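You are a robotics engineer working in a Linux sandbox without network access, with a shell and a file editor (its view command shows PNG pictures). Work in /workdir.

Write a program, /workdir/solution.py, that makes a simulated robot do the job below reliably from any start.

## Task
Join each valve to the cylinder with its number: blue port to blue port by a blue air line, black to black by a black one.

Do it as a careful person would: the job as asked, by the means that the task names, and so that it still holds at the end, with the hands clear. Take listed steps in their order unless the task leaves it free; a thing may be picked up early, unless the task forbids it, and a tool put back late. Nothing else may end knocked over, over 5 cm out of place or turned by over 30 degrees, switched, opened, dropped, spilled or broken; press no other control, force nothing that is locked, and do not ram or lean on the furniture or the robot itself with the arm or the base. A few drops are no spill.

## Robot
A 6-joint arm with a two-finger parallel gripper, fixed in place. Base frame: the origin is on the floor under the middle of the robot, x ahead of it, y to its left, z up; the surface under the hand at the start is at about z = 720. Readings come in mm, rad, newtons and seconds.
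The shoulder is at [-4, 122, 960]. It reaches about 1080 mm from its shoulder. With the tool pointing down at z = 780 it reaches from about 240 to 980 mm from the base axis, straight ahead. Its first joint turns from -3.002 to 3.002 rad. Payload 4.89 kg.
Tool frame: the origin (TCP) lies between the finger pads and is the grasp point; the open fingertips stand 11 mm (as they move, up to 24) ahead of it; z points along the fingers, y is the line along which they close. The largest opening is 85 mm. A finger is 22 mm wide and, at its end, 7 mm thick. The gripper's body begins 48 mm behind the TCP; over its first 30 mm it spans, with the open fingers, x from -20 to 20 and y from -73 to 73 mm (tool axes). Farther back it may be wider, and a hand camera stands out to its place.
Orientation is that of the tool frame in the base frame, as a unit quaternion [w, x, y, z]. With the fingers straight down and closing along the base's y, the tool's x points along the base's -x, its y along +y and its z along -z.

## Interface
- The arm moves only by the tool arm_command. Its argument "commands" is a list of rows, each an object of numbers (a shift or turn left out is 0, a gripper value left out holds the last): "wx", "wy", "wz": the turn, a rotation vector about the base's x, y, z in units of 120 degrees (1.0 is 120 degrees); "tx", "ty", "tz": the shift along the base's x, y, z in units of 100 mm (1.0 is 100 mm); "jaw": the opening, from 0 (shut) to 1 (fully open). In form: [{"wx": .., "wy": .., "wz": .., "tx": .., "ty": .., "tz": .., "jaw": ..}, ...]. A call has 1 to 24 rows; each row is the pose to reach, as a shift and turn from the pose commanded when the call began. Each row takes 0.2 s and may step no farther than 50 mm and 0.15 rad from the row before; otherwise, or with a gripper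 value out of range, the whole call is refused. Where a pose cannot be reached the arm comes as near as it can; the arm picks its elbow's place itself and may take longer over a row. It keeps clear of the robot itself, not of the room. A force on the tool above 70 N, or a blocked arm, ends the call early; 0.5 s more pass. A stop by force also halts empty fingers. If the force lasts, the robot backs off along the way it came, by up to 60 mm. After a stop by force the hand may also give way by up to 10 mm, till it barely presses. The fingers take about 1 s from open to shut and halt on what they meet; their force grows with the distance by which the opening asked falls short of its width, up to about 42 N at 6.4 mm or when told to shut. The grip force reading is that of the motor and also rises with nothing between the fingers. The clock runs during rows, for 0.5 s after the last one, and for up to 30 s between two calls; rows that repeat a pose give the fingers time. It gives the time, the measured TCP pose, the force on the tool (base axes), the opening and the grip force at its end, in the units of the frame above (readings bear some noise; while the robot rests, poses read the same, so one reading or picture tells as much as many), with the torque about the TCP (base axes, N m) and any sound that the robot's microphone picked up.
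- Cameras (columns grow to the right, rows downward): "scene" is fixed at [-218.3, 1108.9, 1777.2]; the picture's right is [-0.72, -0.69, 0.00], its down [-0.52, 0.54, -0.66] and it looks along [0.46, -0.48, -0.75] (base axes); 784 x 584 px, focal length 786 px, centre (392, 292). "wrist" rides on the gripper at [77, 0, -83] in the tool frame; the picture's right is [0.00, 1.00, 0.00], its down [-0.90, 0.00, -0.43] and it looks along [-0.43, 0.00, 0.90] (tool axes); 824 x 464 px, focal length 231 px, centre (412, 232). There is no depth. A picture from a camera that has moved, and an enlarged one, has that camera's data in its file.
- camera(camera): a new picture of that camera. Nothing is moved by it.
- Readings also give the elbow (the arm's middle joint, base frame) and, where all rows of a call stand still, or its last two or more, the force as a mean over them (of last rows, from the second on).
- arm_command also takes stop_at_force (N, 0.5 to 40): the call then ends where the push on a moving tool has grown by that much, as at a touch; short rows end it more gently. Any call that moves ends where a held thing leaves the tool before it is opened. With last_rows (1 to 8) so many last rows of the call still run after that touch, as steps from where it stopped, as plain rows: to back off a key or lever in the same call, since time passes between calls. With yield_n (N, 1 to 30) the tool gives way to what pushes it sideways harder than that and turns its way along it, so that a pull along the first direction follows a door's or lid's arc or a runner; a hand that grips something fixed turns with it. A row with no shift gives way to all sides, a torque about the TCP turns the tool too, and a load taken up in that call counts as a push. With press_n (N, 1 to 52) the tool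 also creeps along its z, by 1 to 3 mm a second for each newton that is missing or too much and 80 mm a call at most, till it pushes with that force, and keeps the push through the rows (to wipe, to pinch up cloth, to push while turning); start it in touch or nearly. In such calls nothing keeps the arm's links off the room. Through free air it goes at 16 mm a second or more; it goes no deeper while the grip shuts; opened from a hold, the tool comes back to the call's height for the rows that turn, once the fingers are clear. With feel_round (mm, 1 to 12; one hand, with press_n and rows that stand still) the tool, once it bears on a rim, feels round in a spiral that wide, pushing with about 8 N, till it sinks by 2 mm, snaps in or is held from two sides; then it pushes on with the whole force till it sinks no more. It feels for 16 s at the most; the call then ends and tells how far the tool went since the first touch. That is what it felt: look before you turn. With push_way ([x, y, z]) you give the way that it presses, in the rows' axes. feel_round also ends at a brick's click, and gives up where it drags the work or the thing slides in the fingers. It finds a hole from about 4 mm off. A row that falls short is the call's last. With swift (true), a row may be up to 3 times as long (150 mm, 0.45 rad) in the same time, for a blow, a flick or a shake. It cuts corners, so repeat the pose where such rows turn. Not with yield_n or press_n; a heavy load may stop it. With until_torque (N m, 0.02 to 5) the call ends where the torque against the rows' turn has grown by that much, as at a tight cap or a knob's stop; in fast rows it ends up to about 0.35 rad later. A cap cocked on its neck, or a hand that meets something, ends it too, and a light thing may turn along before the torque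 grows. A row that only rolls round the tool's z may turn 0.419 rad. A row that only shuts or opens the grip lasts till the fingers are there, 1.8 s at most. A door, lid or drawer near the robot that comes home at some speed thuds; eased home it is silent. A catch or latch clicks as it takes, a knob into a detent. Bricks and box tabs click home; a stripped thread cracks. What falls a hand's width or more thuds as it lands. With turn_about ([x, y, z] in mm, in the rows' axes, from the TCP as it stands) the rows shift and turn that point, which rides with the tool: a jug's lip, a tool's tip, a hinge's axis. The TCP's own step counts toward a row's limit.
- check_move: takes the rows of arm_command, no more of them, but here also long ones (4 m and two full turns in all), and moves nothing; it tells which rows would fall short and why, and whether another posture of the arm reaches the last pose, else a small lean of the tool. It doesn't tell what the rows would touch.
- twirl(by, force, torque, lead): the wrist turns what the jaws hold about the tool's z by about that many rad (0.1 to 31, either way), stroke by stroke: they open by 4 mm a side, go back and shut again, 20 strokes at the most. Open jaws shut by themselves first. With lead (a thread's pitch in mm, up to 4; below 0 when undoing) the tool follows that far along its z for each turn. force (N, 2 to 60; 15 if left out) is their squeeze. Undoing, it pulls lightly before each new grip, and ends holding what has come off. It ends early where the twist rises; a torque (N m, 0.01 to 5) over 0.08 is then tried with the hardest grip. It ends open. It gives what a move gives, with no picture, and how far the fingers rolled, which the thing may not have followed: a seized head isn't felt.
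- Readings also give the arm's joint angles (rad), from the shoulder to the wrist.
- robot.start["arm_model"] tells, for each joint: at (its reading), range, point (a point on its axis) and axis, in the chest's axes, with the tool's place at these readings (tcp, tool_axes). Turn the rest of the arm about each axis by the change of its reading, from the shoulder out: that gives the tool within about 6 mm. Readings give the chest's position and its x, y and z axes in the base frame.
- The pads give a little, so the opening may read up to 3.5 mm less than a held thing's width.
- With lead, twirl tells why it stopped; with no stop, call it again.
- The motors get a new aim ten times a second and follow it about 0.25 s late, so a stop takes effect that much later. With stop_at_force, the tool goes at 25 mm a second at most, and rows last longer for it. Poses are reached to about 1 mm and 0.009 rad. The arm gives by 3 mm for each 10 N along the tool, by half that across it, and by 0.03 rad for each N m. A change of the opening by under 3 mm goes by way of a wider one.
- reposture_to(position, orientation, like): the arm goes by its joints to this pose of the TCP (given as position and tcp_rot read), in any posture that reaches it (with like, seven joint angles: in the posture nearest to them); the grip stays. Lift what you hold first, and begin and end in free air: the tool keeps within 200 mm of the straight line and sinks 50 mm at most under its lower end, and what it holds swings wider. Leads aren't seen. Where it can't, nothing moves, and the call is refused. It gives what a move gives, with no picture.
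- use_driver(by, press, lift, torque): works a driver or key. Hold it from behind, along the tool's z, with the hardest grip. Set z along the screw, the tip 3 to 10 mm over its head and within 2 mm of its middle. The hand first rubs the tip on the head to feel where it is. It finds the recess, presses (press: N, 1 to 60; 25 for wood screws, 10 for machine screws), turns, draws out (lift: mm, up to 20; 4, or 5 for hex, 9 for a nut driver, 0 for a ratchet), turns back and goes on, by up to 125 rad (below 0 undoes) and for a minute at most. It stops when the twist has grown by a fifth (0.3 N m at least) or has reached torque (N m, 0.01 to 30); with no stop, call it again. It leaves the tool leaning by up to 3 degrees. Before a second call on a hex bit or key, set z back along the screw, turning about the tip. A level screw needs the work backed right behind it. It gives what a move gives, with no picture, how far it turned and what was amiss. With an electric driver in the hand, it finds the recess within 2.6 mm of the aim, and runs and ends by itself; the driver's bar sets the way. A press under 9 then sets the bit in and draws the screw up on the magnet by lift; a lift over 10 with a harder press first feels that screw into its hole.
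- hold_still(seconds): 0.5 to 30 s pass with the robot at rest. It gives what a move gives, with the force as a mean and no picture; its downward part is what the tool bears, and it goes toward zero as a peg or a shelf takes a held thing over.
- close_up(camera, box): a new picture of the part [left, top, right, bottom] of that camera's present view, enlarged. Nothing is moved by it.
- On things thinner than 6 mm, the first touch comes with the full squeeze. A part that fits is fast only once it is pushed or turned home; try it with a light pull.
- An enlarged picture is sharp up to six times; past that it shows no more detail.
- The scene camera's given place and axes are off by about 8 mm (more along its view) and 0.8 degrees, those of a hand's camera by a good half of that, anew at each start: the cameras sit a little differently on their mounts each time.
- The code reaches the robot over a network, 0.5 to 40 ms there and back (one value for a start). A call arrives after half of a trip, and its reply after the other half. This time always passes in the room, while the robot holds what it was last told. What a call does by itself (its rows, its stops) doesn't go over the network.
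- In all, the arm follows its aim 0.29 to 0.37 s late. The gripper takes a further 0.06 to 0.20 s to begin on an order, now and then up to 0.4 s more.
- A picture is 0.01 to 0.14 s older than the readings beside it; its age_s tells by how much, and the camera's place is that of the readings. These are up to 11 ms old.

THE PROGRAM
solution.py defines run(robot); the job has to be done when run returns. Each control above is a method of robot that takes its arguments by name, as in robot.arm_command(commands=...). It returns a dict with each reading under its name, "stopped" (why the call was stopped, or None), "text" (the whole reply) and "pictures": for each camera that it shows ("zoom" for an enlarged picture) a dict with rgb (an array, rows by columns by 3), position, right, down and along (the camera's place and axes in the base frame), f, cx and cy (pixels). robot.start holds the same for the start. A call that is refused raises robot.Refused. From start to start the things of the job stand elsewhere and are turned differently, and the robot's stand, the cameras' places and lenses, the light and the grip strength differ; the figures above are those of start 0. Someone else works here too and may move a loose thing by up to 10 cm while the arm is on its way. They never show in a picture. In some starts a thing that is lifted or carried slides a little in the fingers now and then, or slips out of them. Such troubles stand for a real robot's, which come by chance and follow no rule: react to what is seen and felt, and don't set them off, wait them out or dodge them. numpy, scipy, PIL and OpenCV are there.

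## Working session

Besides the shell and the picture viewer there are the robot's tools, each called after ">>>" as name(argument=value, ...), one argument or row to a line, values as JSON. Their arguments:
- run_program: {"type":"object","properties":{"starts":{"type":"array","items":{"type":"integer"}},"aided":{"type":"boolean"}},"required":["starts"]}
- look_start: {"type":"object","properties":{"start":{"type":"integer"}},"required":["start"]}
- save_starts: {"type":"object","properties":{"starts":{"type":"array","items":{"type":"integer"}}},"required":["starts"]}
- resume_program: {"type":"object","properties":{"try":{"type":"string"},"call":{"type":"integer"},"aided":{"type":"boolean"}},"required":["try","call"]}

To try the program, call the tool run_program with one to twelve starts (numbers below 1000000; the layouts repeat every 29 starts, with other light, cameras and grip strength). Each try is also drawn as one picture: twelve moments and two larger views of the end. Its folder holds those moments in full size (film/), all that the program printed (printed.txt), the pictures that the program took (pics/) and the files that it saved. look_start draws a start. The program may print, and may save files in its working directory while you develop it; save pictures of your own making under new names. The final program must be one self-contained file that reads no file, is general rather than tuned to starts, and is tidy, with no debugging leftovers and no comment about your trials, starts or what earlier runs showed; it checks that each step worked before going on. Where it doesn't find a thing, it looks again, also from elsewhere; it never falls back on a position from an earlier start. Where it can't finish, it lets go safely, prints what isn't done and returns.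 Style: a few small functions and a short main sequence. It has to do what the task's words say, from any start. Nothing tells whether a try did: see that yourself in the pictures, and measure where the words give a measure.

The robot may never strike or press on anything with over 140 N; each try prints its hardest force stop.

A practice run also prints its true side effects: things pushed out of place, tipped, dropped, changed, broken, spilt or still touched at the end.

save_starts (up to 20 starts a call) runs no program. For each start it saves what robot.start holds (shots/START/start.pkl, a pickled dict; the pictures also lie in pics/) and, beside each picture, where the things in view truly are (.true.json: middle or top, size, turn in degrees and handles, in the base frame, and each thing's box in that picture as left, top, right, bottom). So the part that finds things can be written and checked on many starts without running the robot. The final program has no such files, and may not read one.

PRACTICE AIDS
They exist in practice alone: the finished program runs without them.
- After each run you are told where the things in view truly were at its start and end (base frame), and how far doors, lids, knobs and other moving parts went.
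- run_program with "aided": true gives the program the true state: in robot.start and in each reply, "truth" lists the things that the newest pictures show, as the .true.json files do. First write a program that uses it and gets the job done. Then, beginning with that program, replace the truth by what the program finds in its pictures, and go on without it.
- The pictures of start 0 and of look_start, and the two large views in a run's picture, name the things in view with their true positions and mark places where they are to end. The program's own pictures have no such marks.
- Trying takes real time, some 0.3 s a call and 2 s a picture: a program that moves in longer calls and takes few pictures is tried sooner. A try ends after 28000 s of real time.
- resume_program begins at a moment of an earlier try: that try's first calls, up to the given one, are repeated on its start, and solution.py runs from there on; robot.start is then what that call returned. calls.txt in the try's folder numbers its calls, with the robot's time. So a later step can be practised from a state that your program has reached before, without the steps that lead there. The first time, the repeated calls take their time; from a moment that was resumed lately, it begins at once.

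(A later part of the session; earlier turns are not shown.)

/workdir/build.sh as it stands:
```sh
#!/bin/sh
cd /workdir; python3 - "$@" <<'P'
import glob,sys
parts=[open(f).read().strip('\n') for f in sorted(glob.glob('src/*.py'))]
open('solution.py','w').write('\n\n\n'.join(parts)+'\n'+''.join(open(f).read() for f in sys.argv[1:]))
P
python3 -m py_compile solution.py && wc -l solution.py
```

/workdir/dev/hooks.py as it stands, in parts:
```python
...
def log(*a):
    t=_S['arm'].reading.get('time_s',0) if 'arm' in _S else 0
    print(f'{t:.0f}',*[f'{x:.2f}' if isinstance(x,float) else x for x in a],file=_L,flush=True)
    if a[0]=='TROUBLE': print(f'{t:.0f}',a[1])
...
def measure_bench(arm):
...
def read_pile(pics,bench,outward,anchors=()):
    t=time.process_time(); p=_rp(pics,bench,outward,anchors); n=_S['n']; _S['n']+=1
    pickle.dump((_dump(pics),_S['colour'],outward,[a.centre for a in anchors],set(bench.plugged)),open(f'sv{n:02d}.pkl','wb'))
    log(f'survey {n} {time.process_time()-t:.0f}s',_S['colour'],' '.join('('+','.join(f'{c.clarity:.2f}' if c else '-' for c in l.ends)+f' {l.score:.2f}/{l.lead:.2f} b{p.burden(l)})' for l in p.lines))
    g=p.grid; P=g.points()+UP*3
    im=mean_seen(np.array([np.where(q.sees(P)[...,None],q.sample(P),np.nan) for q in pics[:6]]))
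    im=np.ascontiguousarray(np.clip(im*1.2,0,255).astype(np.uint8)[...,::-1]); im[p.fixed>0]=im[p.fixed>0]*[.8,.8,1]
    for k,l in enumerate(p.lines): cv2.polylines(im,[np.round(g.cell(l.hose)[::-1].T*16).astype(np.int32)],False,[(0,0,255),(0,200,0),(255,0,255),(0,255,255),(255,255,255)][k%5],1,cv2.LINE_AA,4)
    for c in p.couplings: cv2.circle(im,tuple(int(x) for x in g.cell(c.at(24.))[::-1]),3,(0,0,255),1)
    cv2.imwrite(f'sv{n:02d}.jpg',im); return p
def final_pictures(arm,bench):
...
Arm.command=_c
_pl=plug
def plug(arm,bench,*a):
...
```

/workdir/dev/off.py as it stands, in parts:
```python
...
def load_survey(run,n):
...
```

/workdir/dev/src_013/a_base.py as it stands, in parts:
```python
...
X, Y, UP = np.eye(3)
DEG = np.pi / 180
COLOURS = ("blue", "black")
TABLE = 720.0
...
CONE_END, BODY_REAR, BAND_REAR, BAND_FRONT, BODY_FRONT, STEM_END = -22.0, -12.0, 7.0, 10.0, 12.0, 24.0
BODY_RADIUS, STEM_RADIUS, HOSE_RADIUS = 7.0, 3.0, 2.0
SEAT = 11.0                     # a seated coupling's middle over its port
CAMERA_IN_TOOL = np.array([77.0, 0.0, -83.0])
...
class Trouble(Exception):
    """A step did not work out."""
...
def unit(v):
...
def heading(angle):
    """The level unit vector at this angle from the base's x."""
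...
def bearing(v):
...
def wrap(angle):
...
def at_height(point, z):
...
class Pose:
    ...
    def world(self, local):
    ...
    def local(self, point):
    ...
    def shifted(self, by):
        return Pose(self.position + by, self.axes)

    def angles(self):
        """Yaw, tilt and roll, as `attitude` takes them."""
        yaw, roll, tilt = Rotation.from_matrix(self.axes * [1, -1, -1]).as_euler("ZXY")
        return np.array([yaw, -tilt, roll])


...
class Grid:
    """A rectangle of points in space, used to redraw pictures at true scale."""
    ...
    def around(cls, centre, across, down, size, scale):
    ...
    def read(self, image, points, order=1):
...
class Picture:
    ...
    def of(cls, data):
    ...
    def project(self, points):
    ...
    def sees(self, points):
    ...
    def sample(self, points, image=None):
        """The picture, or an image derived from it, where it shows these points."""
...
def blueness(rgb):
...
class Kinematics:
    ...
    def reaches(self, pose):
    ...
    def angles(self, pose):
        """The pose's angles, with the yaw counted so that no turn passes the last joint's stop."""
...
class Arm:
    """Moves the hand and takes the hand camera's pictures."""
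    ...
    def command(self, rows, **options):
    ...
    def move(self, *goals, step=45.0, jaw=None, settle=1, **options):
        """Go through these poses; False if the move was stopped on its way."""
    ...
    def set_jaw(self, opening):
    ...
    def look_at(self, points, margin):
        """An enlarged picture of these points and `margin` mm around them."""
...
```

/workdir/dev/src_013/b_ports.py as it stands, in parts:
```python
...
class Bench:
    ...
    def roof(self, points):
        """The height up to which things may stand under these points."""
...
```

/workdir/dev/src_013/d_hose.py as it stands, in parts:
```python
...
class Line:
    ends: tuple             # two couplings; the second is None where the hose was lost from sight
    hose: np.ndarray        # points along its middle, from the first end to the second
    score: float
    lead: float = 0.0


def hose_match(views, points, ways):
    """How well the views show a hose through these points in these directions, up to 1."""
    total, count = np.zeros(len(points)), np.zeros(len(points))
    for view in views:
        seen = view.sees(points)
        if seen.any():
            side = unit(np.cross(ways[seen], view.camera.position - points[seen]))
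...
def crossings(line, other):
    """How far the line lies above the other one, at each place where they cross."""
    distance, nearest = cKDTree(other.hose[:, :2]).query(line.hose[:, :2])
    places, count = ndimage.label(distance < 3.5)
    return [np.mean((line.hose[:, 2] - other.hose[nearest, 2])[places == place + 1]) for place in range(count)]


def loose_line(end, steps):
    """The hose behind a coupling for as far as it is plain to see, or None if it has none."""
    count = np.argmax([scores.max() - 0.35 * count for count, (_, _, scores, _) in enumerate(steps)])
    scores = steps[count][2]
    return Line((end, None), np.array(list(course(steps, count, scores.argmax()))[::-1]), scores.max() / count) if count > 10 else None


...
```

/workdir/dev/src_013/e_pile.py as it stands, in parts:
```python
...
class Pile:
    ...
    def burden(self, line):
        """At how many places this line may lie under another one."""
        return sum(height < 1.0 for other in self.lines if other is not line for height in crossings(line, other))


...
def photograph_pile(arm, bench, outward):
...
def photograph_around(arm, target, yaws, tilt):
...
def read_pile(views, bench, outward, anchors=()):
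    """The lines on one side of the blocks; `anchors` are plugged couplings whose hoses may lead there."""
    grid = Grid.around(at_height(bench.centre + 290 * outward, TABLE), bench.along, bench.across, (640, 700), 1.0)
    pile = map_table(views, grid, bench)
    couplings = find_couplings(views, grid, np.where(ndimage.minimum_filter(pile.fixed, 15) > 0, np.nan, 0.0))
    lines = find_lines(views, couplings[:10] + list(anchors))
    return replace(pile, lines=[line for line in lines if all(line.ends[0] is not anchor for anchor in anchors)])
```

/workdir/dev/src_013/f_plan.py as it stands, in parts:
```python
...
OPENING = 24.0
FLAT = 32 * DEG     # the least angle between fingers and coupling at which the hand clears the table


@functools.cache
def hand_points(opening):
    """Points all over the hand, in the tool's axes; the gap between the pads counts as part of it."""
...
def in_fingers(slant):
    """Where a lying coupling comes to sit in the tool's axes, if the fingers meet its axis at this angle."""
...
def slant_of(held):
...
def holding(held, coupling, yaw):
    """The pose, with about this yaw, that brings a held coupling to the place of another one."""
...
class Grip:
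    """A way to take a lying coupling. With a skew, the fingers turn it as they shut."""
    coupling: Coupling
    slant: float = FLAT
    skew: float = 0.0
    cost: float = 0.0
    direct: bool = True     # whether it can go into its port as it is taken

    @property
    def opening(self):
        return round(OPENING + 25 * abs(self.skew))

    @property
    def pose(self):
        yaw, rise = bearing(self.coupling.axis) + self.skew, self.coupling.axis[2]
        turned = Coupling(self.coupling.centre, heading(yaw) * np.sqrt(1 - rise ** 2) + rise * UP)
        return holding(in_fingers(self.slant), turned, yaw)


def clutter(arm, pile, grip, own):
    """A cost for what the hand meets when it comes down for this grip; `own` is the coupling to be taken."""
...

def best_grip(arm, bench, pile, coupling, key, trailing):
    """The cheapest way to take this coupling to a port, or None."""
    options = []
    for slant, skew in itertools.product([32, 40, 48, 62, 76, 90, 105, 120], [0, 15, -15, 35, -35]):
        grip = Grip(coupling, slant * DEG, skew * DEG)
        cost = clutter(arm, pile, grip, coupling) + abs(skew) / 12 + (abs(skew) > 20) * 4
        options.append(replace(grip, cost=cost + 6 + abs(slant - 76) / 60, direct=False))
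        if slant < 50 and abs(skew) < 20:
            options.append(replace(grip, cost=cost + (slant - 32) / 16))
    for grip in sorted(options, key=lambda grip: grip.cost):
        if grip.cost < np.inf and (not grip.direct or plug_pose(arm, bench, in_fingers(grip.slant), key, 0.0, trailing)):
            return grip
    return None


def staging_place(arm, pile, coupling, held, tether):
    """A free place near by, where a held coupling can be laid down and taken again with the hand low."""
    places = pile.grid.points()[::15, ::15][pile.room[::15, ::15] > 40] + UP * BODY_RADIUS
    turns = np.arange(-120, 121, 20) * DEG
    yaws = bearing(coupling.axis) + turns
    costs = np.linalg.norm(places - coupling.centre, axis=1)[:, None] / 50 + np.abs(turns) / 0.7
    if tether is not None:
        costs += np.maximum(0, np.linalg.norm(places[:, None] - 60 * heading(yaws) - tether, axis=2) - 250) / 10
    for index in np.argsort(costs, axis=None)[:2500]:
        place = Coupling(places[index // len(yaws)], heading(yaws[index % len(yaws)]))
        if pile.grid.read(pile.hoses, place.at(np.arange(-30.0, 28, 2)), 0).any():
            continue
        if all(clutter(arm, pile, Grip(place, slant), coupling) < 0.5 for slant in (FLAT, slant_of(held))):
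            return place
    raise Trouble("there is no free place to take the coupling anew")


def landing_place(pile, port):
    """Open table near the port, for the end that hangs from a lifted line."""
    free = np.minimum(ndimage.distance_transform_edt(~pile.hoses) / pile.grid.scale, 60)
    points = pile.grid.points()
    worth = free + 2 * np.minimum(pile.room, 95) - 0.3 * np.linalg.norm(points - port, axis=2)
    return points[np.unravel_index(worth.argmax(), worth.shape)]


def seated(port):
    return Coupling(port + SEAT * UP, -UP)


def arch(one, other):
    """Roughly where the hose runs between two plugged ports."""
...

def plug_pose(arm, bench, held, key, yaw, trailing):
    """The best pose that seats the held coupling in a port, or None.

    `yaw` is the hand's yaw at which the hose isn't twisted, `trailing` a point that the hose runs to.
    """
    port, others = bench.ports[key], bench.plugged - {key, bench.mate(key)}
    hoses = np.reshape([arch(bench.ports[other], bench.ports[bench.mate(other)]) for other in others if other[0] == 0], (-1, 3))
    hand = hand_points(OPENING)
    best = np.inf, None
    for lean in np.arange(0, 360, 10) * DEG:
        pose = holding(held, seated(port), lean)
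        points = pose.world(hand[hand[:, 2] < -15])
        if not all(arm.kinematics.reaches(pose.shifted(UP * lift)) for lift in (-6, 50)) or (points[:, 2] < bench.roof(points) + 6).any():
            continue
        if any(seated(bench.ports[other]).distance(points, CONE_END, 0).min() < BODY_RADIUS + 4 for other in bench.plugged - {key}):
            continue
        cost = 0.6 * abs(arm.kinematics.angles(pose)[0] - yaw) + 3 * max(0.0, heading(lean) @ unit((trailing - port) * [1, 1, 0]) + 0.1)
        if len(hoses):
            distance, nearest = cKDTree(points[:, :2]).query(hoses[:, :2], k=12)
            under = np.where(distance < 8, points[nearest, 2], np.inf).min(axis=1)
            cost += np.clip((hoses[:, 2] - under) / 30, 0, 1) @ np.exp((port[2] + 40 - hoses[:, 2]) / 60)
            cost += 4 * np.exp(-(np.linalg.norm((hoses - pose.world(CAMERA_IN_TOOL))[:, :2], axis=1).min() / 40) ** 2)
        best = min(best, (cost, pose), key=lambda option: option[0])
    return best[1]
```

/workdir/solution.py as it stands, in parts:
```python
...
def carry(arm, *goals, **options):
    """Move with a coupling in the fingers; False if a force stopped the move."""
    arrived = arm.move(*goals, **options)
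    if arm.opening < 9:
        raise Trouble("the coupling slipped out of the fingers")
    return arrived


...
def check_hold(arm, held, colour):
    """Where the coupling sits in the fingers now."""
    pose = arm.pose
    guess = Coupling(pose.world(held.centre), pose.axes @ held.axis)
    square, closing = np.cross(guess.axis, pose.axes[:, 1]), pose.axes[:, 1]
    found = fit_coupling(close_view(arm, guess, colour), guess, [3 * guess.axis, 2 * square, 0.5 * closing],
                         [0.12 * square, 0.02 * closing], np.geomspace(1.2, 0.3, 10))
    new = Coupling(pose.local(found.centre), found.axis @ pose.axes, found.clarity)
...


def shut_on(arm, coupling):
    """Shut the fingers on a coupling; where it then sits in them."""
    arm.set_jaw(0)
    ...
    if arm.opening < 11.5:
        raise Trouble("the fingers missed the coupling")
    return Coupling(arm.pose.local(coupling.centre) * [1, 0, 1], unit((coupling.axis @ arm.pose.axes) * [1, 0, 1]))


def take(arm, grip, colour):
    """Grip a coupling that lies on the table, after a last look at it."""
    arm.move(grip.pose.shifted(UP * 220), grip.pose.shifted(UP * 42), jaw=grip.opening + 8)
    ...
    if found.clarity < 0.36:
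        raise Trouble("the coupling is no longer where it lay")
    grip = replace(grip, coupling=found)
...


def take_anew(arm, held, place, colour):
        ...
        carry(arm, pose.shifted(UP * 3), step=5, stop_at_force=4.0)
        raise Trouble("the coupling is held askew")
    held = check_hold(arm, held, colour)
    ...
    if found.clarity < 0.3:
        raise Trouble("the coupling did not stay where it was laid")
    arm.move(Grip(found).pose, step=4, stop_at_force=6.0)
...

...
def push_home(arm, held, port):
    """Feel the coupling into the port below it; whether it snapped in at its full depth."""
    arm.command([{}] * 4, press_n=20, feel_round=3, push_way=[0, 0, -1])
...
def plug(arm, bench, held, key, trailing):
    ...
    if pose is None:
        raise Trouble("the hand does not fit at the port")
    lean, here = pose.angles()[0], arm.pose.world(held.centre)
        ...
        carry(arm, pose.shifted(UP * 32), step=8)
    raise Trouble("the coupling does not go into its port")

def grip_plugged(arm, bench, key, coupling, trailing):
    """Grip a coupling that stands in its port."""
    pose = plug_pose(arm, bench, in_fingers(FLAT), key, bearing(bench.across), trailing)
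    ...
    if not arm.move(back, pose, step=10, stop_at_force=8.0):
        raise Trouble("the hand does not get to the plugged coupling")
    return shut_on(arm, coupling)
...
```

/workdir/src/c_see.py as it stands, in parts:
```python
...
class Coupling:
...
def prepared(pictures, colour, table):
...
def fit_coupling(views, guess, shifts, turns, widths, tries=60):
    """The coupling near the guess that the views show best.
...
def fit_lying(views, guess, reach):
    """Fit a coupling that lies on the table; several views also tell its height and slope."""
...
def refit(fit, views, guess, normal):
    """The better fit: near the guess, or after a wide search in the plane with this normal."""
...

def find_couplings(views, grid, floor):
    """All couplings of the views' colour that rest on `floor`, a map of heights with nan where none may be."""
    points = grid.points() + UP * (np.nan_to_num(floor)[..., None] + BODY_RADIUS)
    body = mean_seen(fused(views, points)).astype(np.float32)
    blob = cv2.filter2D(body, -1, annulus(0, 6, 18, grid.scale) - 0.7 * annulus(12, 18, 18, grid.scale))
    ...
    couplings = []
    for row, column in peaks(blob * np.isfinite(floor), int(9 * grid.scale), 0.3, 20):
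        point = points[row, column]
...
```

View /workdir/dev/v.png

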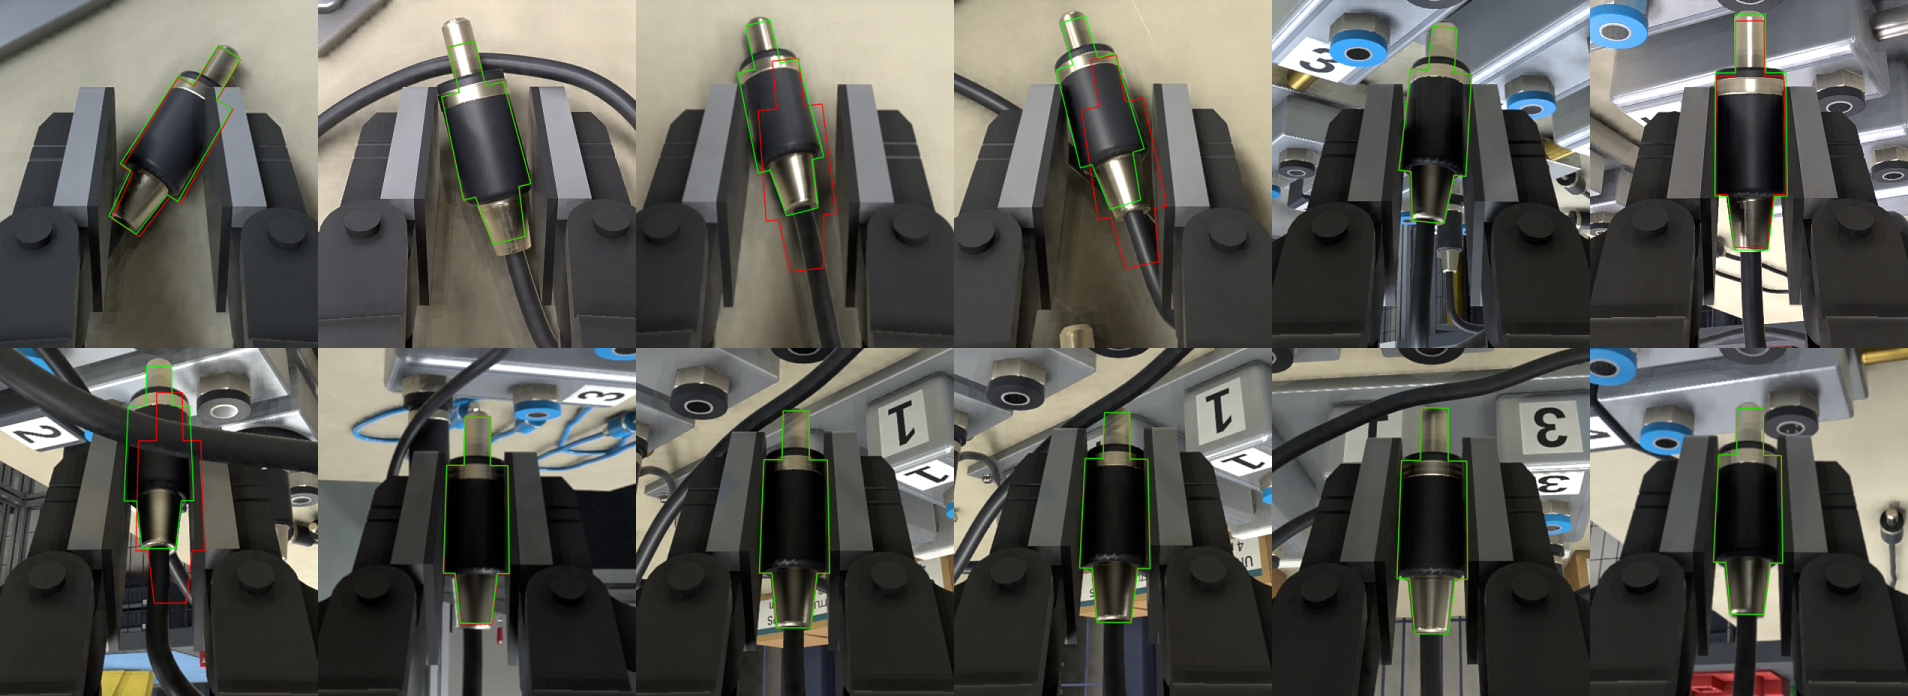

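```bash
cd /workdir && python3 - <<'E'
def sub(f,a,b):
    s=open(f).read(); assert s.count(a)==1,(f,a,s.count(a)); open(f,'w').write(s.replace(a,b))
def cut(f,a,b,new):
    s=open(f).read(); i=s.index(a); k=s.index(b,i) if b else len(s); open(f,'w').write(s[:i]+new+s[k:])
sub('src/d_hose.py','''    lead: float = 0.0

''','''    lead: float = 0.0

    @property
    def points(self):
        """Points along the hose and its couplings."""
        first, last = [[] if end is None else end.at(np.arange(CONE_END + 4, STEM_END, 4)) for end in self.ends]
        return np.array([*first[::-1], *self.hose, *last])

''')
cut('src/d_hose.py','    distance, nearest = cKDTree(other.hose','\n\ndef loose_line','''    own, others = line.points, other.points
    distance, nearest = cKDTree(others[:, :2]).query(own[:, :2])
    places, count = ndimage.label(distance < 3.5)
    return [np.mean((own[:, 2] - others[nearest, 2])[places == place + 1]) for place in range(count)]
''')
sub('src/e_pile.py','''        """At how many places this line may lie under another one."""
        return sum(height < 1.0 for other in self.lines if other is not line for height in crossings(line, other))''',
'''        """At how many places this line lies under another one; a doubtful place counts half."""
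        heights = [height for other in self.lines if other is not line for height in crossings(line, other)]
        return np.clip(0.5 - np.array(heights) / 4, 0, 1).sum()''')
sub('src/e_pile.py','''    couplings = find_couplings(views, grid, np.where(ndimage.minimum_filter(pile.fixed, 15) > 0, np.nan, 0.0))
''','''    open_table = (ndimage.minimum_filter(pile.fixed, 15) == 0) & ((grid.points() - bench.centre) @ outward > 60)
    couplings = find_couplings(views, grid, open_table)
''')
cut('src/c_see.py','def find_couplings','    body = mean_seen','''def find_couplings(views, grid, region):
    """All couplings of the views' colour that rest on this region of the table."""
    points = grid.points() + UP * BODY_RADIUS
''')
sub('src/c_see.py','blob * np.isfinite(floor)','blob * region')

sub('src/f_plan.py','''    skew: float = 0.0
    cost''','''    skew: float = 0.0
    gap: float = OPENING
    cost''')
sub('src/f_plan.py','round(OPENING + 25 * abs(self.skew))','round(self.gap + 25 * abs(self.skew))')
cut('src/f_plan.py','def best_grip','def seated','''def best_grip(arm, bench, pile, coupling, key, trailing):
    """The cheapest way to take this coupling to a port, or None."""
    options = []
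    jaws = [(0, OPENING, 0), (0, 17, 1.5), (15, OPENING, 1.2), (-15, OPENING, 1.2), (35, OPENING, 7), (-35, OPENING, 7)]
    for slant, (skew, gap, cost) in itertools.product([32, 40, 48, 55, 62, 76, 90, 105, 120], jaws):
        grip = Grip(coupling, slant * DEG, skew * DEG, gap)
        cost += clutter(arm, pile, grip, coupling)
        options.append(replace(grip, cost=cost + 6 + abs(slant - 76) / 60, direct=False))
        if slant < 60 and abs(skew) < 20:
            options.append(replace(grip, cost=cost + ((slant - 32) / 13) ** 2))
    for grip in sorted(options, key=lambda grip: grip.cost):
        if grip.cost < np.inf and (not grip.direct or plug_pose(arm, bench, in_fingers(grip.slant), key, trailing)):
            return grip
    return None


def staging_grip(arm, pile, coupling, held, tether):
    """A low grip at a free place near by, where a held coupling can be laid down and taken again."""
    places = pile.grid.points()[::15, ::15][pile.room[::15, ::15] > 40] + UP * BODY_RADIUS
    yaws = np.arange(24) * np.pi / 12
    costs = np.linalg.norm(places - coupling.centre, axis=1)[:, None] / 70
    if tether is None:
        costs = costs + np.abs(wrap(yaws - bearing(coupling.axis))) / 0.7
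    else:
        reach = np.linalg.norm((places - tether)[:, :2], axis=1)[:, None]
        costs = costs + np.abs(wrap(yaws - bearing(places - tether)[:, None])) / 0.6 + np.maximum(0, reach - REACH) / 10
    for index in np.argsort(costs, axis=None)[:2500]:
        place = Coupling(places[index // len(yaws)], heading(yaws[index % len(yaws)]))
        if pile.grid.read(pile.hoses, place.at(np.arange(-30.0, 36, 2)), 0).any():
            continue
        fits = lambda slant: all(clutter(arm, pile, Grip(place, slant, skew), coupling) < 0.5 for skew in (0, 0.2, -0.2))
        slant = next(filter(fits, (FLAT, 44 * DEG)), None)
        if slant and fits(slant_of(held)):
            return Grip(place, slant)
    raise Trouble("there is no free place to take the coupling anew")


def resting_place(pile, taken, port, outward):
    """Open table for the loose end of a line that is plugged into this port, away from the points `taken`."""
    places = pile.grid.points()[::8, ::8]
    free = cKDTree(np.array([port, *taken])[:, :2]).query(places[..., :2])[0]
    offset = (places - port) * [1, 1, 0]
    reach = np.linalg.norm(offset, axis=2)
    worth = (np.minimum(pile.room[::8, ::8], 110) + np.minimum(free, 45) + 100 * (offset @ outward) / reach
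             - np.maximum(0, reach - REACH) - 0.2 * np.maximum(0, REACH - reach))
    return places[np.unravel_index(worth.argmax(), worth.shape)]


''')
sub('src/f_plan.py','''at which the hand clears the table
''','''at which the hand clears the table
REACH = 260.0       # how far from its port a line's loose end can lie
''')
cut('src/f_plan.py','def plug_pose',None,'''def hand_fits(arm, bench, pose, key):
    """Whether the hand keeps clear of the blocks and of the couplings in other ports."""
    hand = hand_points(14)
    points = pose.world(hand)
    floor = np.where(hand[:, 2] < -15, bench.roof(points) + 6, bench.ports[key][2] - 6)
    return (arm.kinematics.reaches(pose) and (points[:, 2] > floor).all()
            and all(seated(bench.ports[other]).distance(points, CONE_END + 4, 0).min() > BODY_RADIUS + 3
                    for other in bench.plugged - {key}))


def plug_pose(arm, bench, held, key, trailing, side=np.zeros(3), failed=()):
    """The best pose that seats the held coupling in a port, or None.

    The hose runs to the point `trailing`, the hand comes in from `side`, and `failed` are yaws to avoid.
    """
    port, others = bench.ports[key], bench.plugged - {key, bench.mate(key)}
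    hoses = np.reshape([arch(bench.ports[other], bench.ports[bench.mate(other)]) for other in others if other[0] == 0], (-1, 3))
    hand, yaw = hand_points(OPENING), arm.kinematics.angles(arm.pose)[0]
    best = np.inf, None
    for lean in np.arange(0, 360, 10) * DEG:
        pose = holding(held, seated(port), lean)
        if not all(hand_fits(arm, bench, pose.shifted(by), key) for by in (0, 18 * side + 22 * UP, 35 * side + 55 * UP)):
            continue
        cost = 0.6 * abs(arm.kinematics.angles(pose)[0] - yaw) + 3 * max(0.0, heading(lean) @ unit((trailing - port) * [1, 1, 0]) + 0.1)
        cost += 3 * np.exp(-(wrap(lean - np.array(failed)) / 0.7) ** 2).sum()
        if len(hoses):
            points = pose.world(hand[hand[:, 2] < -15])
            distance, nearest = cKDTree(points[:, :2]).query(hoses[:, :2], k=12)
            under = np.where(distance < 8, points[nearest, 2], np.inf).min(axis=1)
            cost += np.clip((hoses[:, 2] - under) / 30, 0, 1) @ np.exp((port[2] + 40 - hoses[:, 2]) / 60)
            cost += 4 * np.exp(-(np.linalg.norm((hoses - pose.world(CAMERA_IN_TOOL))[:, :2], axis=1).min() / 40) ** 2)
        best = min(best, (cost, pose), key=lambda option: option[0])
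    return best[1]
''')
sub('src/a_base.py','''        return Pose(self.position + by, self.axes)

''','''        return Pose(self.position + by, self.axes)

    def raised(self, z):
        """This pose, at that height or higher."""
        return self.shifted(UP * max(0.0, z - self.position[2]))

''')
E
cat > src/g_act.py <<'E'
# ---------------------------------------------------------------- handling

OVER_ALL = TABLE + 260      # the hand passes over the plugged hoses at this height
CARRY = TABLE + 180         # a coupling is carried at this height
DANGLE = TABLE + 440        # held at this height, a line hangs free


def close_view(arm, guess, colour):
    return prepared([arm.look_at(guess.at(np.array([CONE_END, STEM_END])), 16)], COLOURS[colour], arm.table)


def holds_coupling(arm):
    return 11.5 < arm.opening < 15.0


def ease(arm, *goals, limit=5.0, step=10.0):
    """Move slowly; False if more than `limit` newtons stopped the move."""
    return arm.move(*goals, step=step, settle=0, stop_at_force=limit)


def carry(arm, *goals, **options):
    """The same, with a coupling in the fingers."""
    arrived = ease(arm, *goals, **options)
    if arm.opening < 9:
        raise Trouble("the coupling slipped out of the fingers")
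    return arrived


def rise(arm, height):
    """Take the hand straight up. Where a hose holds it back, step aside and try again."""
    for turn in np.array([180, 90, 270, 0, 135, 225]) * DEG:
        if arm.pose.position[2] > height - 2 or ease(arm, arm.pose.raised(height), limit=3.5):
            return
        lower = arm.pose.shifted(-15 * UP).raised(min(arm.pose.position[2], TABLE + 100))
        ease(arm, lower, lower.shifted(70 * heading(lower.angles()[0] + turn)), limit=3.5)
    raise Trouble("the hand is caught in a hose")


def withdraw(arm):
    """Open the fingers and take the hand up."""
    arm.set_jaw(OPENING + 2)
    if arm.pose.position[2] < CARRY:
        ease(arm, arm.pose.shifted(-60 * arm.pose.axes[:, 2]), limit=3.5)
    rise(arm, OVER_ALL)


def check_hold(arm, held, colour):
    """Where the coupling sits in the fingers now."""
    pose = arm.pose
    guess, closing = Coupling(pose.world(held.centre), pose.axes @ held.axis), pose.axes[:, 1]
    views = close_view(arm, guess, colour)

    def fit(start):
        square = np.cross(start.axis, closing)
        return fit_coupling(views, start, [3 * start.axis, 2 * square, 0.5 * closing], [0.12 * square, 0.02 * closing],
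                            np.geomspace(1.2, 0.3, 10))

    found = refit(fit, views, guess, closing)
    new = Coupling(pose.local(found.centre), found.axis @ pose.axes, found.clarity)
    log('hold', found.clarity, new.centre - held.centre, slant_of(new) / DEG, new.axis[1] / DEG, new.centre, arm.force)
    return new if found.clarity > 0.36 else replace(held, clarity=0.0)


def shut_on(arm, coupling):
    """Shut the fingers on a coupling; where it then sits in them."""
    arm.set_jaw(0)
    log('grip', arm.opening, arm.force)
    if arm.opening < 11.5:
        raise Trouble("the fingers missed the coupling")
    return Coupling(arm.pose.local(coupling.centre) * [1, 0, 1], unit((coupling.axis @ arm.pose.axes) * [1, 0, 1]))


def take(arm, grip, colour):
    """Grip a coupling that lies on the table, after a last look at it."""
    arm.move(grip.pose.raised(OVER_ALL), grip.pose.shifted(UP * 42), jaw=grip.opening + 8)
    found = fit_lying(close_view(arm, grip.coupling, colour), grip.coupling, 3.0)
    log('hover', found.clarity, np.linalg.norm(found.centre - grip.coupling.centre))
    if found.clarity < 0.4:
        raise Trouble("the coupling is no longer where it lay")
    grip = replace(grip, coupling=found)
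    arm.move(grip.pose.shifted(UP * 22), jaw=grip.opening, settle=0)
    arm.move(grip.pose, step=4, stop_at_force=6.0)
    return shut_on(arm, found)


def lay_down(arm, held, place, colour):
    """Bring the held coupling down onto this place on the table; how it sat in the fingers."""
    over = holding(held, place, bearing(place.axis))
    height = max(arm.pose.position[2], TABLE + 85)
    if not carry(arm, arm.pose.raised(height), over.raised(height), over.shifted(UP * 25), limit=7.0):
        raise Trouble("the coupling cannot be laid down")
    held = check_hold(arm, held, colour)
    carry(arm, holding(held, place, bearing(place.axis)).shifted(UP * 0.5), step=5, limit=4.0)
    return held


def take_anew(arm, held, grip, colour):
    """Lay the held coupling down between the fingers and take it again with this lower grip."""
    slants = np.linspace(slant_of(lay_down(arm, held, grip.coupling, colour)), grip.slant, 6)
    arm.set_jaw(18)
    ease(arm, *[replace(grip, slant=slant).pose.shifted(UP) for slant in slants])
    views = close_view(arm, grip.coupling, colour)
    found = refit(lambda start: fit_lying(views, start, 2.0), views, grip.coupling, UP)
    log('caged', found.clarity, found.centre - grip.coupling.centre, wrap(bearing(found.axis) - bearing(grip.coupling.axis)) / DEG)
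    if found.clarity < 0.4:
        raise Trouble("the coupling did not stay where it was laid")
    skew = wrap(bearing(grip.coupling.axis) - bearing(found.axis))
    arm.move(replace(grip, coupling=found, skew=skew - np.clip(skew, -0.3, 0.3)).pose, step=4, stop_at_force=6.0)
    held = check_hold(arm, shut_on(arm, found), colour)
    if not holds_coupling(arm) or not held.clarity or slant_of(held) > 56 * DEG:
        raise Trouble("the coupling is held askew")
    return held


def lay_out(arm, held, start, rest, port):
    """Lift the line over `start` until it hangs free, and let its other end down at `rest`."""
    way = unit((port - rest) * [1, 1, 0])
    at = lambda place, z: holding(held, Coupling(at_height(place, z), unit(way - 0.45 * UP)), bearing(way))
    if not (carry(arm, arm.pose.raised(CARRY), at(start, DANGLE), at(rest + 15 * way, DANGLE), limit=7.0, step=15)
            and carry(arm, at(rest + 15 * way, DANGLE - 130))):
        raise Trouble("the line is caught")


def lead_over(arm, held, tether, port):
    """Lift a line's second end high enough for its hose to pass over the other couplings."""
    here = arm.pose.world(held.centre)
    middle = (here + port) / 2
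    height = tether[2] + np.sqrt(max(REACH ** 2 - np.sum((middle - tether)[:2] ** 2), 130 ** 2))
    lean = arm.pose.angles()[0]
    if not carry(arm, arm.pose.shifted(UP * 70), holding(held, Coupling(at_height(middle, height), -UP), lean)):
        raise Trouble("the line is caught")


def push_home(arm, held, port):
    """Feel the coupling into the port below it; whether it snapped in at its full depth."""
    arm.command([{}] * 4, press_n=20, feel_round=3, push_way=[0, 0, -1])
    gap = arm.pose.world(held.centre) - seated(port).centre
    log('pressed', gap, arm.reading.get('heard'), str(arm.reading['stopped'])[17:50], arm.force, '' if 'snap' in arm.reading['text'] else repr(arm.reading['text'][:400]))
    return "snap" in arm.reading["text"] and gap[2] < 2.5


def try_port(arm, held, key, port, lean, side):
    """Come down to the port from this side, which pushes hoses off it, and press the coupling in."""
    at = lambda offset: holding(held, seated(port + offset), lean)
    if not carry(arm, at(65 * side + UP * (CARRY - port[2] - SEAT))):
        raise Trouble("the line is caught")
    held = check_hold(arm, held, key[1])
    if carry(arm, at(18 * side + 22 * UP), at(22 * UP)):
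        held = check_hold(arm, held, key[1])
        if carry(arm, at(17 * UP)) and push_home(arm, held, port):
            return True, held
        carry(arm, arm.pose.raised(at(22 * UP).position[2]), step=4, limit=25.0)
    rise(arm, CARRY - 30)
    return False, held


def plug(arm, bench, held, key, trailing, side):
    """Push the held coupling home in its port and let go. If it won't go in, come from other sides."""
    outside = bearing(bench.across) + np.pi * key[0]
    failed = []
    for side in [side, *heading(outside + np.array([0, 90, -90, 180]) * DEG)]:
        pose = plug_pose(arm, bench, held, key, trailing, side, failed)
        if pose is not None:
            failed.append(pose.angles()[0])
            log('plug', key, round(wrap(failed[-1] - bearing(bench.across)) / DEG), side)
            done, held = try_port(arm, held, key, bench.ports[key], failed[-1], side)
            if done:
                bench.plugged.add(key)
                return
    raise Trouble("the coupling does not go into its port")


def grip_plugged(arm, bench, key, coupling, trailing):
    """Grip a coupling that stands in its port."""
    held = in_fingers(FLAT)
    pose = plug_pose(arm, bench, replace(held, centre=held.at(2.0)), key, trailing)
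    if pose is None:
        raise Trouble("the hand does not fit at the port")
    pose = pose.shifted(coupling.centre - seated(bench.ports[key]).centre)
    back = pose.shifted(-60 * pose.axes[:, 2])
    arm.move(back.raised(OVER_ALL), jaw=OPENING + 4, settle=0)
    if not ease(arm, back, pose, limit=8.0):
        raise Trouble("the hand does not get to the plugged coupling")
    return shut_on(arm, coupling)


def unplug(arm, bench, key, trailing):
    held = grip_plugged(arm, bench, key, seated(bench.ports[key]), trailing)
    bench.plugged.discard(key)
    carry(arm, arm.pose.shifted(UP * 30), step=4, limit=25.0)
    return held
E
cat > src/h_main.py <<'E'
# ---------------------------------------------------------------- the job

class Job:
    """Plugs the lines in, one end after the other."""

    def __init__(self, arm, bench):
        self.arm, self.bench = arm, bench
        self.pile = None        # the last survey, for as long as it should hold
        self.load = None        # the held coupling, and where it can be put down
        self.picks = []         # where couplings were reached for
        self.rests = []         # where the present line's loose end was let down
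        scene = Picture.of(arm.robot.start["pictures"]["scene"])
        areas = [Grid.around(at_height(bench.centre + side * 330 * bench.along, TABLE), bench.along, bench.across,
                             (340, 440), 1.0).points() for side in (1, -1)]
        blue = [np.mean((scene.sample(area, blueness(scene.rgb)) > 0.5) & scene.sees(area)) for area in areas]
        self.outward = np.outer([1, -1] if blue[0] > blue[1] else [-1, 1], bench.along)

    def order(self):
        """The valves' ports: the inner colour first, and first those far from their pile."""
        keys = [(0, colour, place) for colour in (1, 0) for place in range(4)]
        return sorted(keys, key=lambda key: (-key[1], self.bench.ports[key] @ self.outward[key[1]]))

    def untouched(self, colour):
        """How many lines of this colour are in no port."""
        return sum(not {(0, colour, place), self.bench.mate((0, colour, place))} & self.bench.plugged for place in range(4))

    def failures(self, coupling):
        return sum(np.linalg.norm(coupling.centre - place) < 10 for place in self.picks)

    def survey(self, colour):
        views = prepared(photograph_pile(self.arm, self.bench, self.outward[colour]), COLOURS[colour], self.arm.table)
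        return views, read_pile(views, self.bench, self.outward[colour])

    def pick(self, pile, grip, colour, tether=None):
        """Take a coupling so that it can be plugged in."""
        self.picks.append(grip.coupling.centre)
        log('take', round(grip.slant / DEG), round(grip.skew / DEG), grip.gap, grip.direct, grip.cost)
        held = take(self.arm, grip, colour)
        if not (grip.direct and holds_coupling(self.arm)):
            grip = staging_grip(self.arm, pile, grip.coupling, held, tether)
            held = take_anew(self.arm, held, grip, colour)
        self.load = held, grip.coupling
        return held

    def let_go(self, colour):
        """Put down what the hand holds, and take the hand up."""
        load, self.load = self.load, None
        try:
            if load and self.arm.opening > 9:
                lay_down(self.arm, *load, colour)
        finally:
            withdraw(self.arm)

    def resting_place(self, pile, line, key):
        taken = [point for other in pile.lines if other is not line for point in other.points]
        self.rests.append(resting_place(pile, taken + self.rests, self.bench.ports[key], self.outward[key[1]]))
        log('rest', (self.rests[-1] - self.bench.centre) @ np.transpose([self.bench.across, self.bench.along]))
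        return self.rests[-1]

    def plug(self, held, key, trailing, side=np.zeros(3)):
        plug(self.arm, self.bench, held, key, trailing, side)
        self.load = None
        withdraw(self.arm)

    def first_end(self, key):
        """Plug any line of the port's colour into this port, with its other end on open table."""
        arm, bench, colour, port = self.arm, self.bench, key[1], self.bench.ports[key]
        pile, self.pile = self.pile or self.survey(colour)[1], None
        all_whole = sum(line.ends[1] is not None for line in pile.lines) >= self.untouched(colour)
        lane = port + REACH * self.outward[colour]
        options = []
        for line in pile.lines:
            cost = 8 * min(pile.burden(line), 2) + np.linalg.norm((line.points - lane)[:, :2], axis=1).min() / 40
            for end in line.ends if line.ends[1] else () if all_whole else line.ends[:1]:
                grip = best_grip(arm, bench, pile, end, key, lane)
                if grip:
                    options.append((cost + grip.cost + 10 * self.failures(end) - 4 * (line.ends[1] is None), grip, line))
        log('first', [round(float(o[0]), 1) for o in options])
        if not options:
            raise Trouble(f"no {COLOURS[colour]} line can be taken")
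        _, grip, line = min(options, key=lambda option: option[0])
        held = self.pick(pile, grip, colour)
        rest = self.resting_place(pile, line, key)
        lay_out(arm, held, grip.coupling.centre, rest, port)
        self.plug(held, key, rest, unit((rest - port) * [1, 1, 0]))

    def loose_end(self, key):
        """The pile, and in it the line that is plugged into this port, or None."""
        arm, bench, colour = self.arm, self.bench, key[1]
        views, pile = self.survey(colour)
        single = [line for line in pile.lines if line.ends[1] is None]
        if len(single) == 1 and sum(line.lead > 0.06 for line in pile.lines) == self.untouched(colour) == len(pile.lines) - 1:
            return pile, single[0]
        anchor = seated(bench.ports[key])
        target = anchor.centre + 70 * self.outward[colour] + 30 * UP
        pictures = photograph_around(arm, target, bearing(bench.across) + np.array([-90, -30, 30, 90]) * DEG, 12 * DEG)
        pile = read_pile(views + prepared(pictures, COLOURS[colour], arm.table), bench, self.outward[colour], [anchor])
        return pile, next((line for line in pile.lines if line.ends[1] is anchor and line.lead > 0.04), None)

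    def second_end(self, key):
        """Plug in the line that comes from this port's mate. If its end can't be had, lay the line out anew."""
        arm, bench, colour, mate = self.arm, self.bench, key[1], self.bench.mate(key)
        tether, self.pile = bench.ports[mate], None
        pile, line = self.loose_end(mate)
        grip = line and self.failures(line.ends[0]) < 2 and best_grip(arm, bench, pile, line.ends[0], key, tether)
        log('second', line and (line.ends[0].centre - bench.centre) @ np.transpose([bench.across, bench.along]), line and np.linalg.norm((line.ends[0].centre - tether)[:2]), bool(grip))
        if grip:
            held = self.pick(pile, grip, colour, tether)
            lead_over(arm, held, tether, bench.ports[key])
            self.plug(held, key, tether)
            rest = [other for other in pile.lines if other is not line]
            self.pile = replace(pile, lines=rest) if rest else None
        else:
            rest, spare = self.resting_place(pile, line, mate), self.resting_place(pile, line, mate)
            held = unplug(arm, bench, mate, rest)
            self.load = held, Coupling(spare + BODY_RADIUS * UP, -self.outward[colour])
            lay_out(arm, held, (rest + tether) / 2, rest, tether)
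            self.plug(held, mate, rest, unit((rest - tether) * [1, 1, 0]))

    def join(self, valve):
        """Join a valve's port to its cylinder's."""
        keys, self.rests = [valve, self.bench.mate(valve)], []
        for _ in range(10):
            free = [key for key in keys if key not in self.bench.plugged]
            if not free:
                return
            try:
                (self.first_end if len(free) == 2 else self.second_end)(free[0])
            except Trouble as trouble:
                log('TROUBLE', trouble)
                self.let_go(valve[1])
        if not set(keys) <= self.bench.plugged:
            raise Trouble("a line could not be plugged in")


def run(robot):
    arm = Arm(robot)
    job = Job(arm, measure_bench(arm))
    try:
        for valve in job.order():
            job.join(valve)
    except Trouble as trouble:
        print(trouble)
    final_pictures(arm, job.bench)
E
python3 - <<'E'
s=open('/workdir/dev/hooks.py').read()
i=s.index('_pl=plug')
s=s[:i]+'''_pl=Job.plug
def _p(self,*a):
    arm,bench=self.arm,self.bench
    try: return _pl(self,*a)
    finally:
        c=Picture.of(arm.robot.start['pictures']['scene']).project(bench.centre+UP*40)
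        z=arm.robot.close_up(camera='scene',box=[int(max(0,c[0]-170)),int(max(0,c[1]-127)),int(min(784,c[0]+170)),int(min(584,c[1]+127))])
        _S['k']=_S.get('k',0)+1; log('scene',_S['k']); cv2.imwrite(f'sc{_S["k"]:02d}.jpg',z['pictures']['zoom']['rgb'][...,::-1])
Job.plug=_p
'''
s=s.replace("b{p.burden(l)})","b{p.burden(l):.1f})").replace("isinstance(x,float)","isinstance(x,(float,np.floating))")
open('/workdir/dev/hooks.py','w').write(s)
E
cat > dev/t1.py <<'E'
exec(open('/workdir/dev/off.py').read())
for run,n in [('013_start10',0),('013_start10',2),('013_start21',1),('013_start17',1),('013_start0',15),('013_start0',5)]:
    arm,bench,views,outward,anchors=load_survey('/workdir/runs/'+run,n); job=Job(arm,bench); col=0 if n==15 else 1
    pile=read_pile(views,bench,outward); B=np.transpose([bench.across,bench.along]); uv=lambda p:(p-bench.centre)@B
    print(run,n,[(round(l.score,2),round(l.lead,2),round(pile.burden(l),1)) for l in pile.lines])
    for l in pile.lines:
      for c in l.ends:
        if c is None: continue
        t=time.time(); key=(0,col,1 if col==0 else 2) if l.ends[1] else (1,col,2); g=best_grip(arm,bench,pile,c,key,c.centre); print('  ',uv(c.centre),g and (round(g.slant/DEG),round(g.skew/DEG),g.gap,g.direct,round(float(g.cost),1)),f'{time.time()-t:.1f}s')
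        if g and not g.direct:
            t=time.time(); s=staging_grip(arm,pile,c,in_fingers(g.slant),None if l.ends[1] else bench.ports[0,1,1]); print('     stage',uv(s.coupling.centre),s.coupling.axis@B,s.slant/DEG,f'{time.time()-t:.1f}s')
    print('  rest',[uv(job.resting_place(pile,pile.lines[0],(0,col,k))) for k in (3,0)])
E
python3 dev/t1.py 2>&1 | grep -v "^rest"
```

```text
013_start10 0 [(np.float64(0.72), np.float64(0.52), np.float64(2.0)), (np.float64(0.81), np.float64(0.61), np.float64(0.0)), (np.float64(0.75), np.float64(0.13), np.float64(3.9)), (np.float64(0.67), np.float64(0.13), np.float64(0.1))]
   [  35.46 -144.51] (32, 0, 24.0, True, 0.0) 0.2s
   [  80.13 -140.51] (32, 0, 24.0, True, 0.0) 0.2s
   [-118.25 -184.08] (32, 0, 24.0, True, 0.0) 0.2s
   [ -73.32 -185.39] (32, 0, 24.0, True, 0.0) 0.2s
   [  -4.46 -232.13] (32, 0, 24.0, True, 0.2) 0.2s
   [ -46.58 -249.49] (32, 0, 24.0, True, 0.4) 0.2s
   [  87.06 -238.49] (40, 0, 24.0, True, 0.4) 0.2s
   [ 122.87 -251.91] (32, 0, 24.0, True, 0.0) 0.2s
  rest [array([  50., -194.]), array([ 114., -322.])]
013_start10 2 [(np.float64(0.74), np.float64(0.16), np.float64(3.7)), (np.float64(0.64), np.float64(0.16), np.float64(0.3)), (np.float64(0.72), 0.0, np.float64(0.0)), (np.float64(0.47), 0.0, np.float64(0.0))]
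   [  -4.55 -232.24] (32, 0, 24.0, True, 0.0) 0.2s
   [ -46.75 -249.53] (32, 0, 24.0, True, 0.2) 0.2s
   [ 105.52 -234.7 ] (48, 35, 24.0, False, 26.5) 0.1s
     stage [ 130. -220.] [0.5  0.87] 32.0 0.0s
   [  86.84 -233.78] (32, 0, 24.0, True, 41.8) 0.2s
   [-111.6  -154.07] None 0.0s
   [ 39.79 -74.04] None 0.0s
  rest [array([  50., -194.]), array([   2., -314.])]
013_start21 1 [(np.float64(0.78), np.float64(0.14), np.float64(0.0)), (np.float64(0.76), np.float64(0.14), np.float64(0.0)), (np.float64(0.85), np.float64(0.65), np.float64(0.0)), (np.float64(0.68), 0.0, np.float64(0.0))]
   [ 145.4  -236.18] (32, 0, 24.0, True, 0.0) 0.3s
   [ 100.86 -232.11] (32, 0, 24.0, True, 0.0) 0.2s
   [  -6.32 -246.08] (32, 0, 24.0, True, 0.5) 0.2s
   [ -48.  -260.5] (32, 0, 24.0, True, 0.5) 0.2s
   [-206.9 -170.5] (32, 0, 24.0, True, 0.5) 0.1s
   [-163.96 -158.87] (76, 15, 24.0, False, 7.7) 0.0s
     stage [-125. -190.] [-0.26  0.97] 32.0 0.1s
   [  97.7 -137.4] (90, -35, 24.0, False, 13.8) 0.0s
     stage [  70. -205.] [-0. -1.] 44.0 0.1s
  rest [array([  50., -194.]), array([  74., -322.])]
013_start17 1 [(np.float64(0.71), np.float64(0.35), np.float64(1.0)), (np.float64(0.69), np.float64(0.35), np.float64(2.0)), (np.float64(0.62), np.float64(0.41), np.float64(5.0)), (np.float64(0.63), 0.0, np.float64(0.0))]
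   [  38.16 -219.14] (32, 0, 24.0, True, 1.9) 0.2s
   [  79.72 -223.33] (32, 0, 17, True, 1.5) 0.2s
   [ 187.72 -236.54] (32, 0, 24.0, True, 0.0) 0.2s
   [ 136.2  -210.69] (32, 0, 24.0, True, 0.0) 0.2s
   [  34.47 -150.38] (32, 0, 24.0, True, 0.5) 0.2s
   [  71.81 -131.05] (76, 35, 24.0, False, 13.0) 0.0s
     stage [ 130. -160.] [-0.5   0.87] 32.0 0.1s
   [-104.2  -186.06] (76, 15, 24.0, False, 7.2) 0.1s
     stage [ -50. -250.] [-0.26 -0.97] 44.0 0.1s
  rest [array([  18., -242.]), array([  34., -322.])]
013_start0 15 [(np.float64(0.88), np.float64(0.68), np.float64(0.0))]
   [  8.07 190.91] (48, 0, 17, True, 11.2) 0.1s
   [ 28.   179.01] (76, 0, 17, False, 20.1) 0.1s
     stage [ 55. 180.] [-0.5  -0.87] 44.0 0.0s
  rest [array([ 98., 322.]), array([130., 194.])]
013_start0 5 [(np.float64(0.78), 0.0, np.float64(0.0))]
   [-126.47 -187.62] (76, 0, 24.0, False, 6.0) 0.0s
     stage [ -35. -235.] [-0.5  -0.87] 44.0 0.1s
  rest [array([  50., -194.]), array([  58., -322.])]
```

```bash
cd /workdir && python3 - <<'E'
def sub(f,a,b):
    s=open(f).read(); assert s.count(a)==1,(f,a,s.count(a)); open(f,'w').write(s.replace(a,b))
sub('src/h_main.py','''        if len(single) == 1 and sum(line.lead > 0.06 for line in pile.lines) == self.untouched(colour) == len(pile.lines) - 1:
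''','''        single = [line for line in single if all(line.ends[0].clarity > other.ends[0].clarity - 0.08 for other in single)]
        whole = [line for line in pile.lines if line.ends[1] is not None]
        if len(single) == 1 and len(whole) == self.untouched(colour) and all(line.lead > 0.06 for line in whole):
''')
E
./build.sh dev/hooks.py
```

```text
1471 solution.py
```

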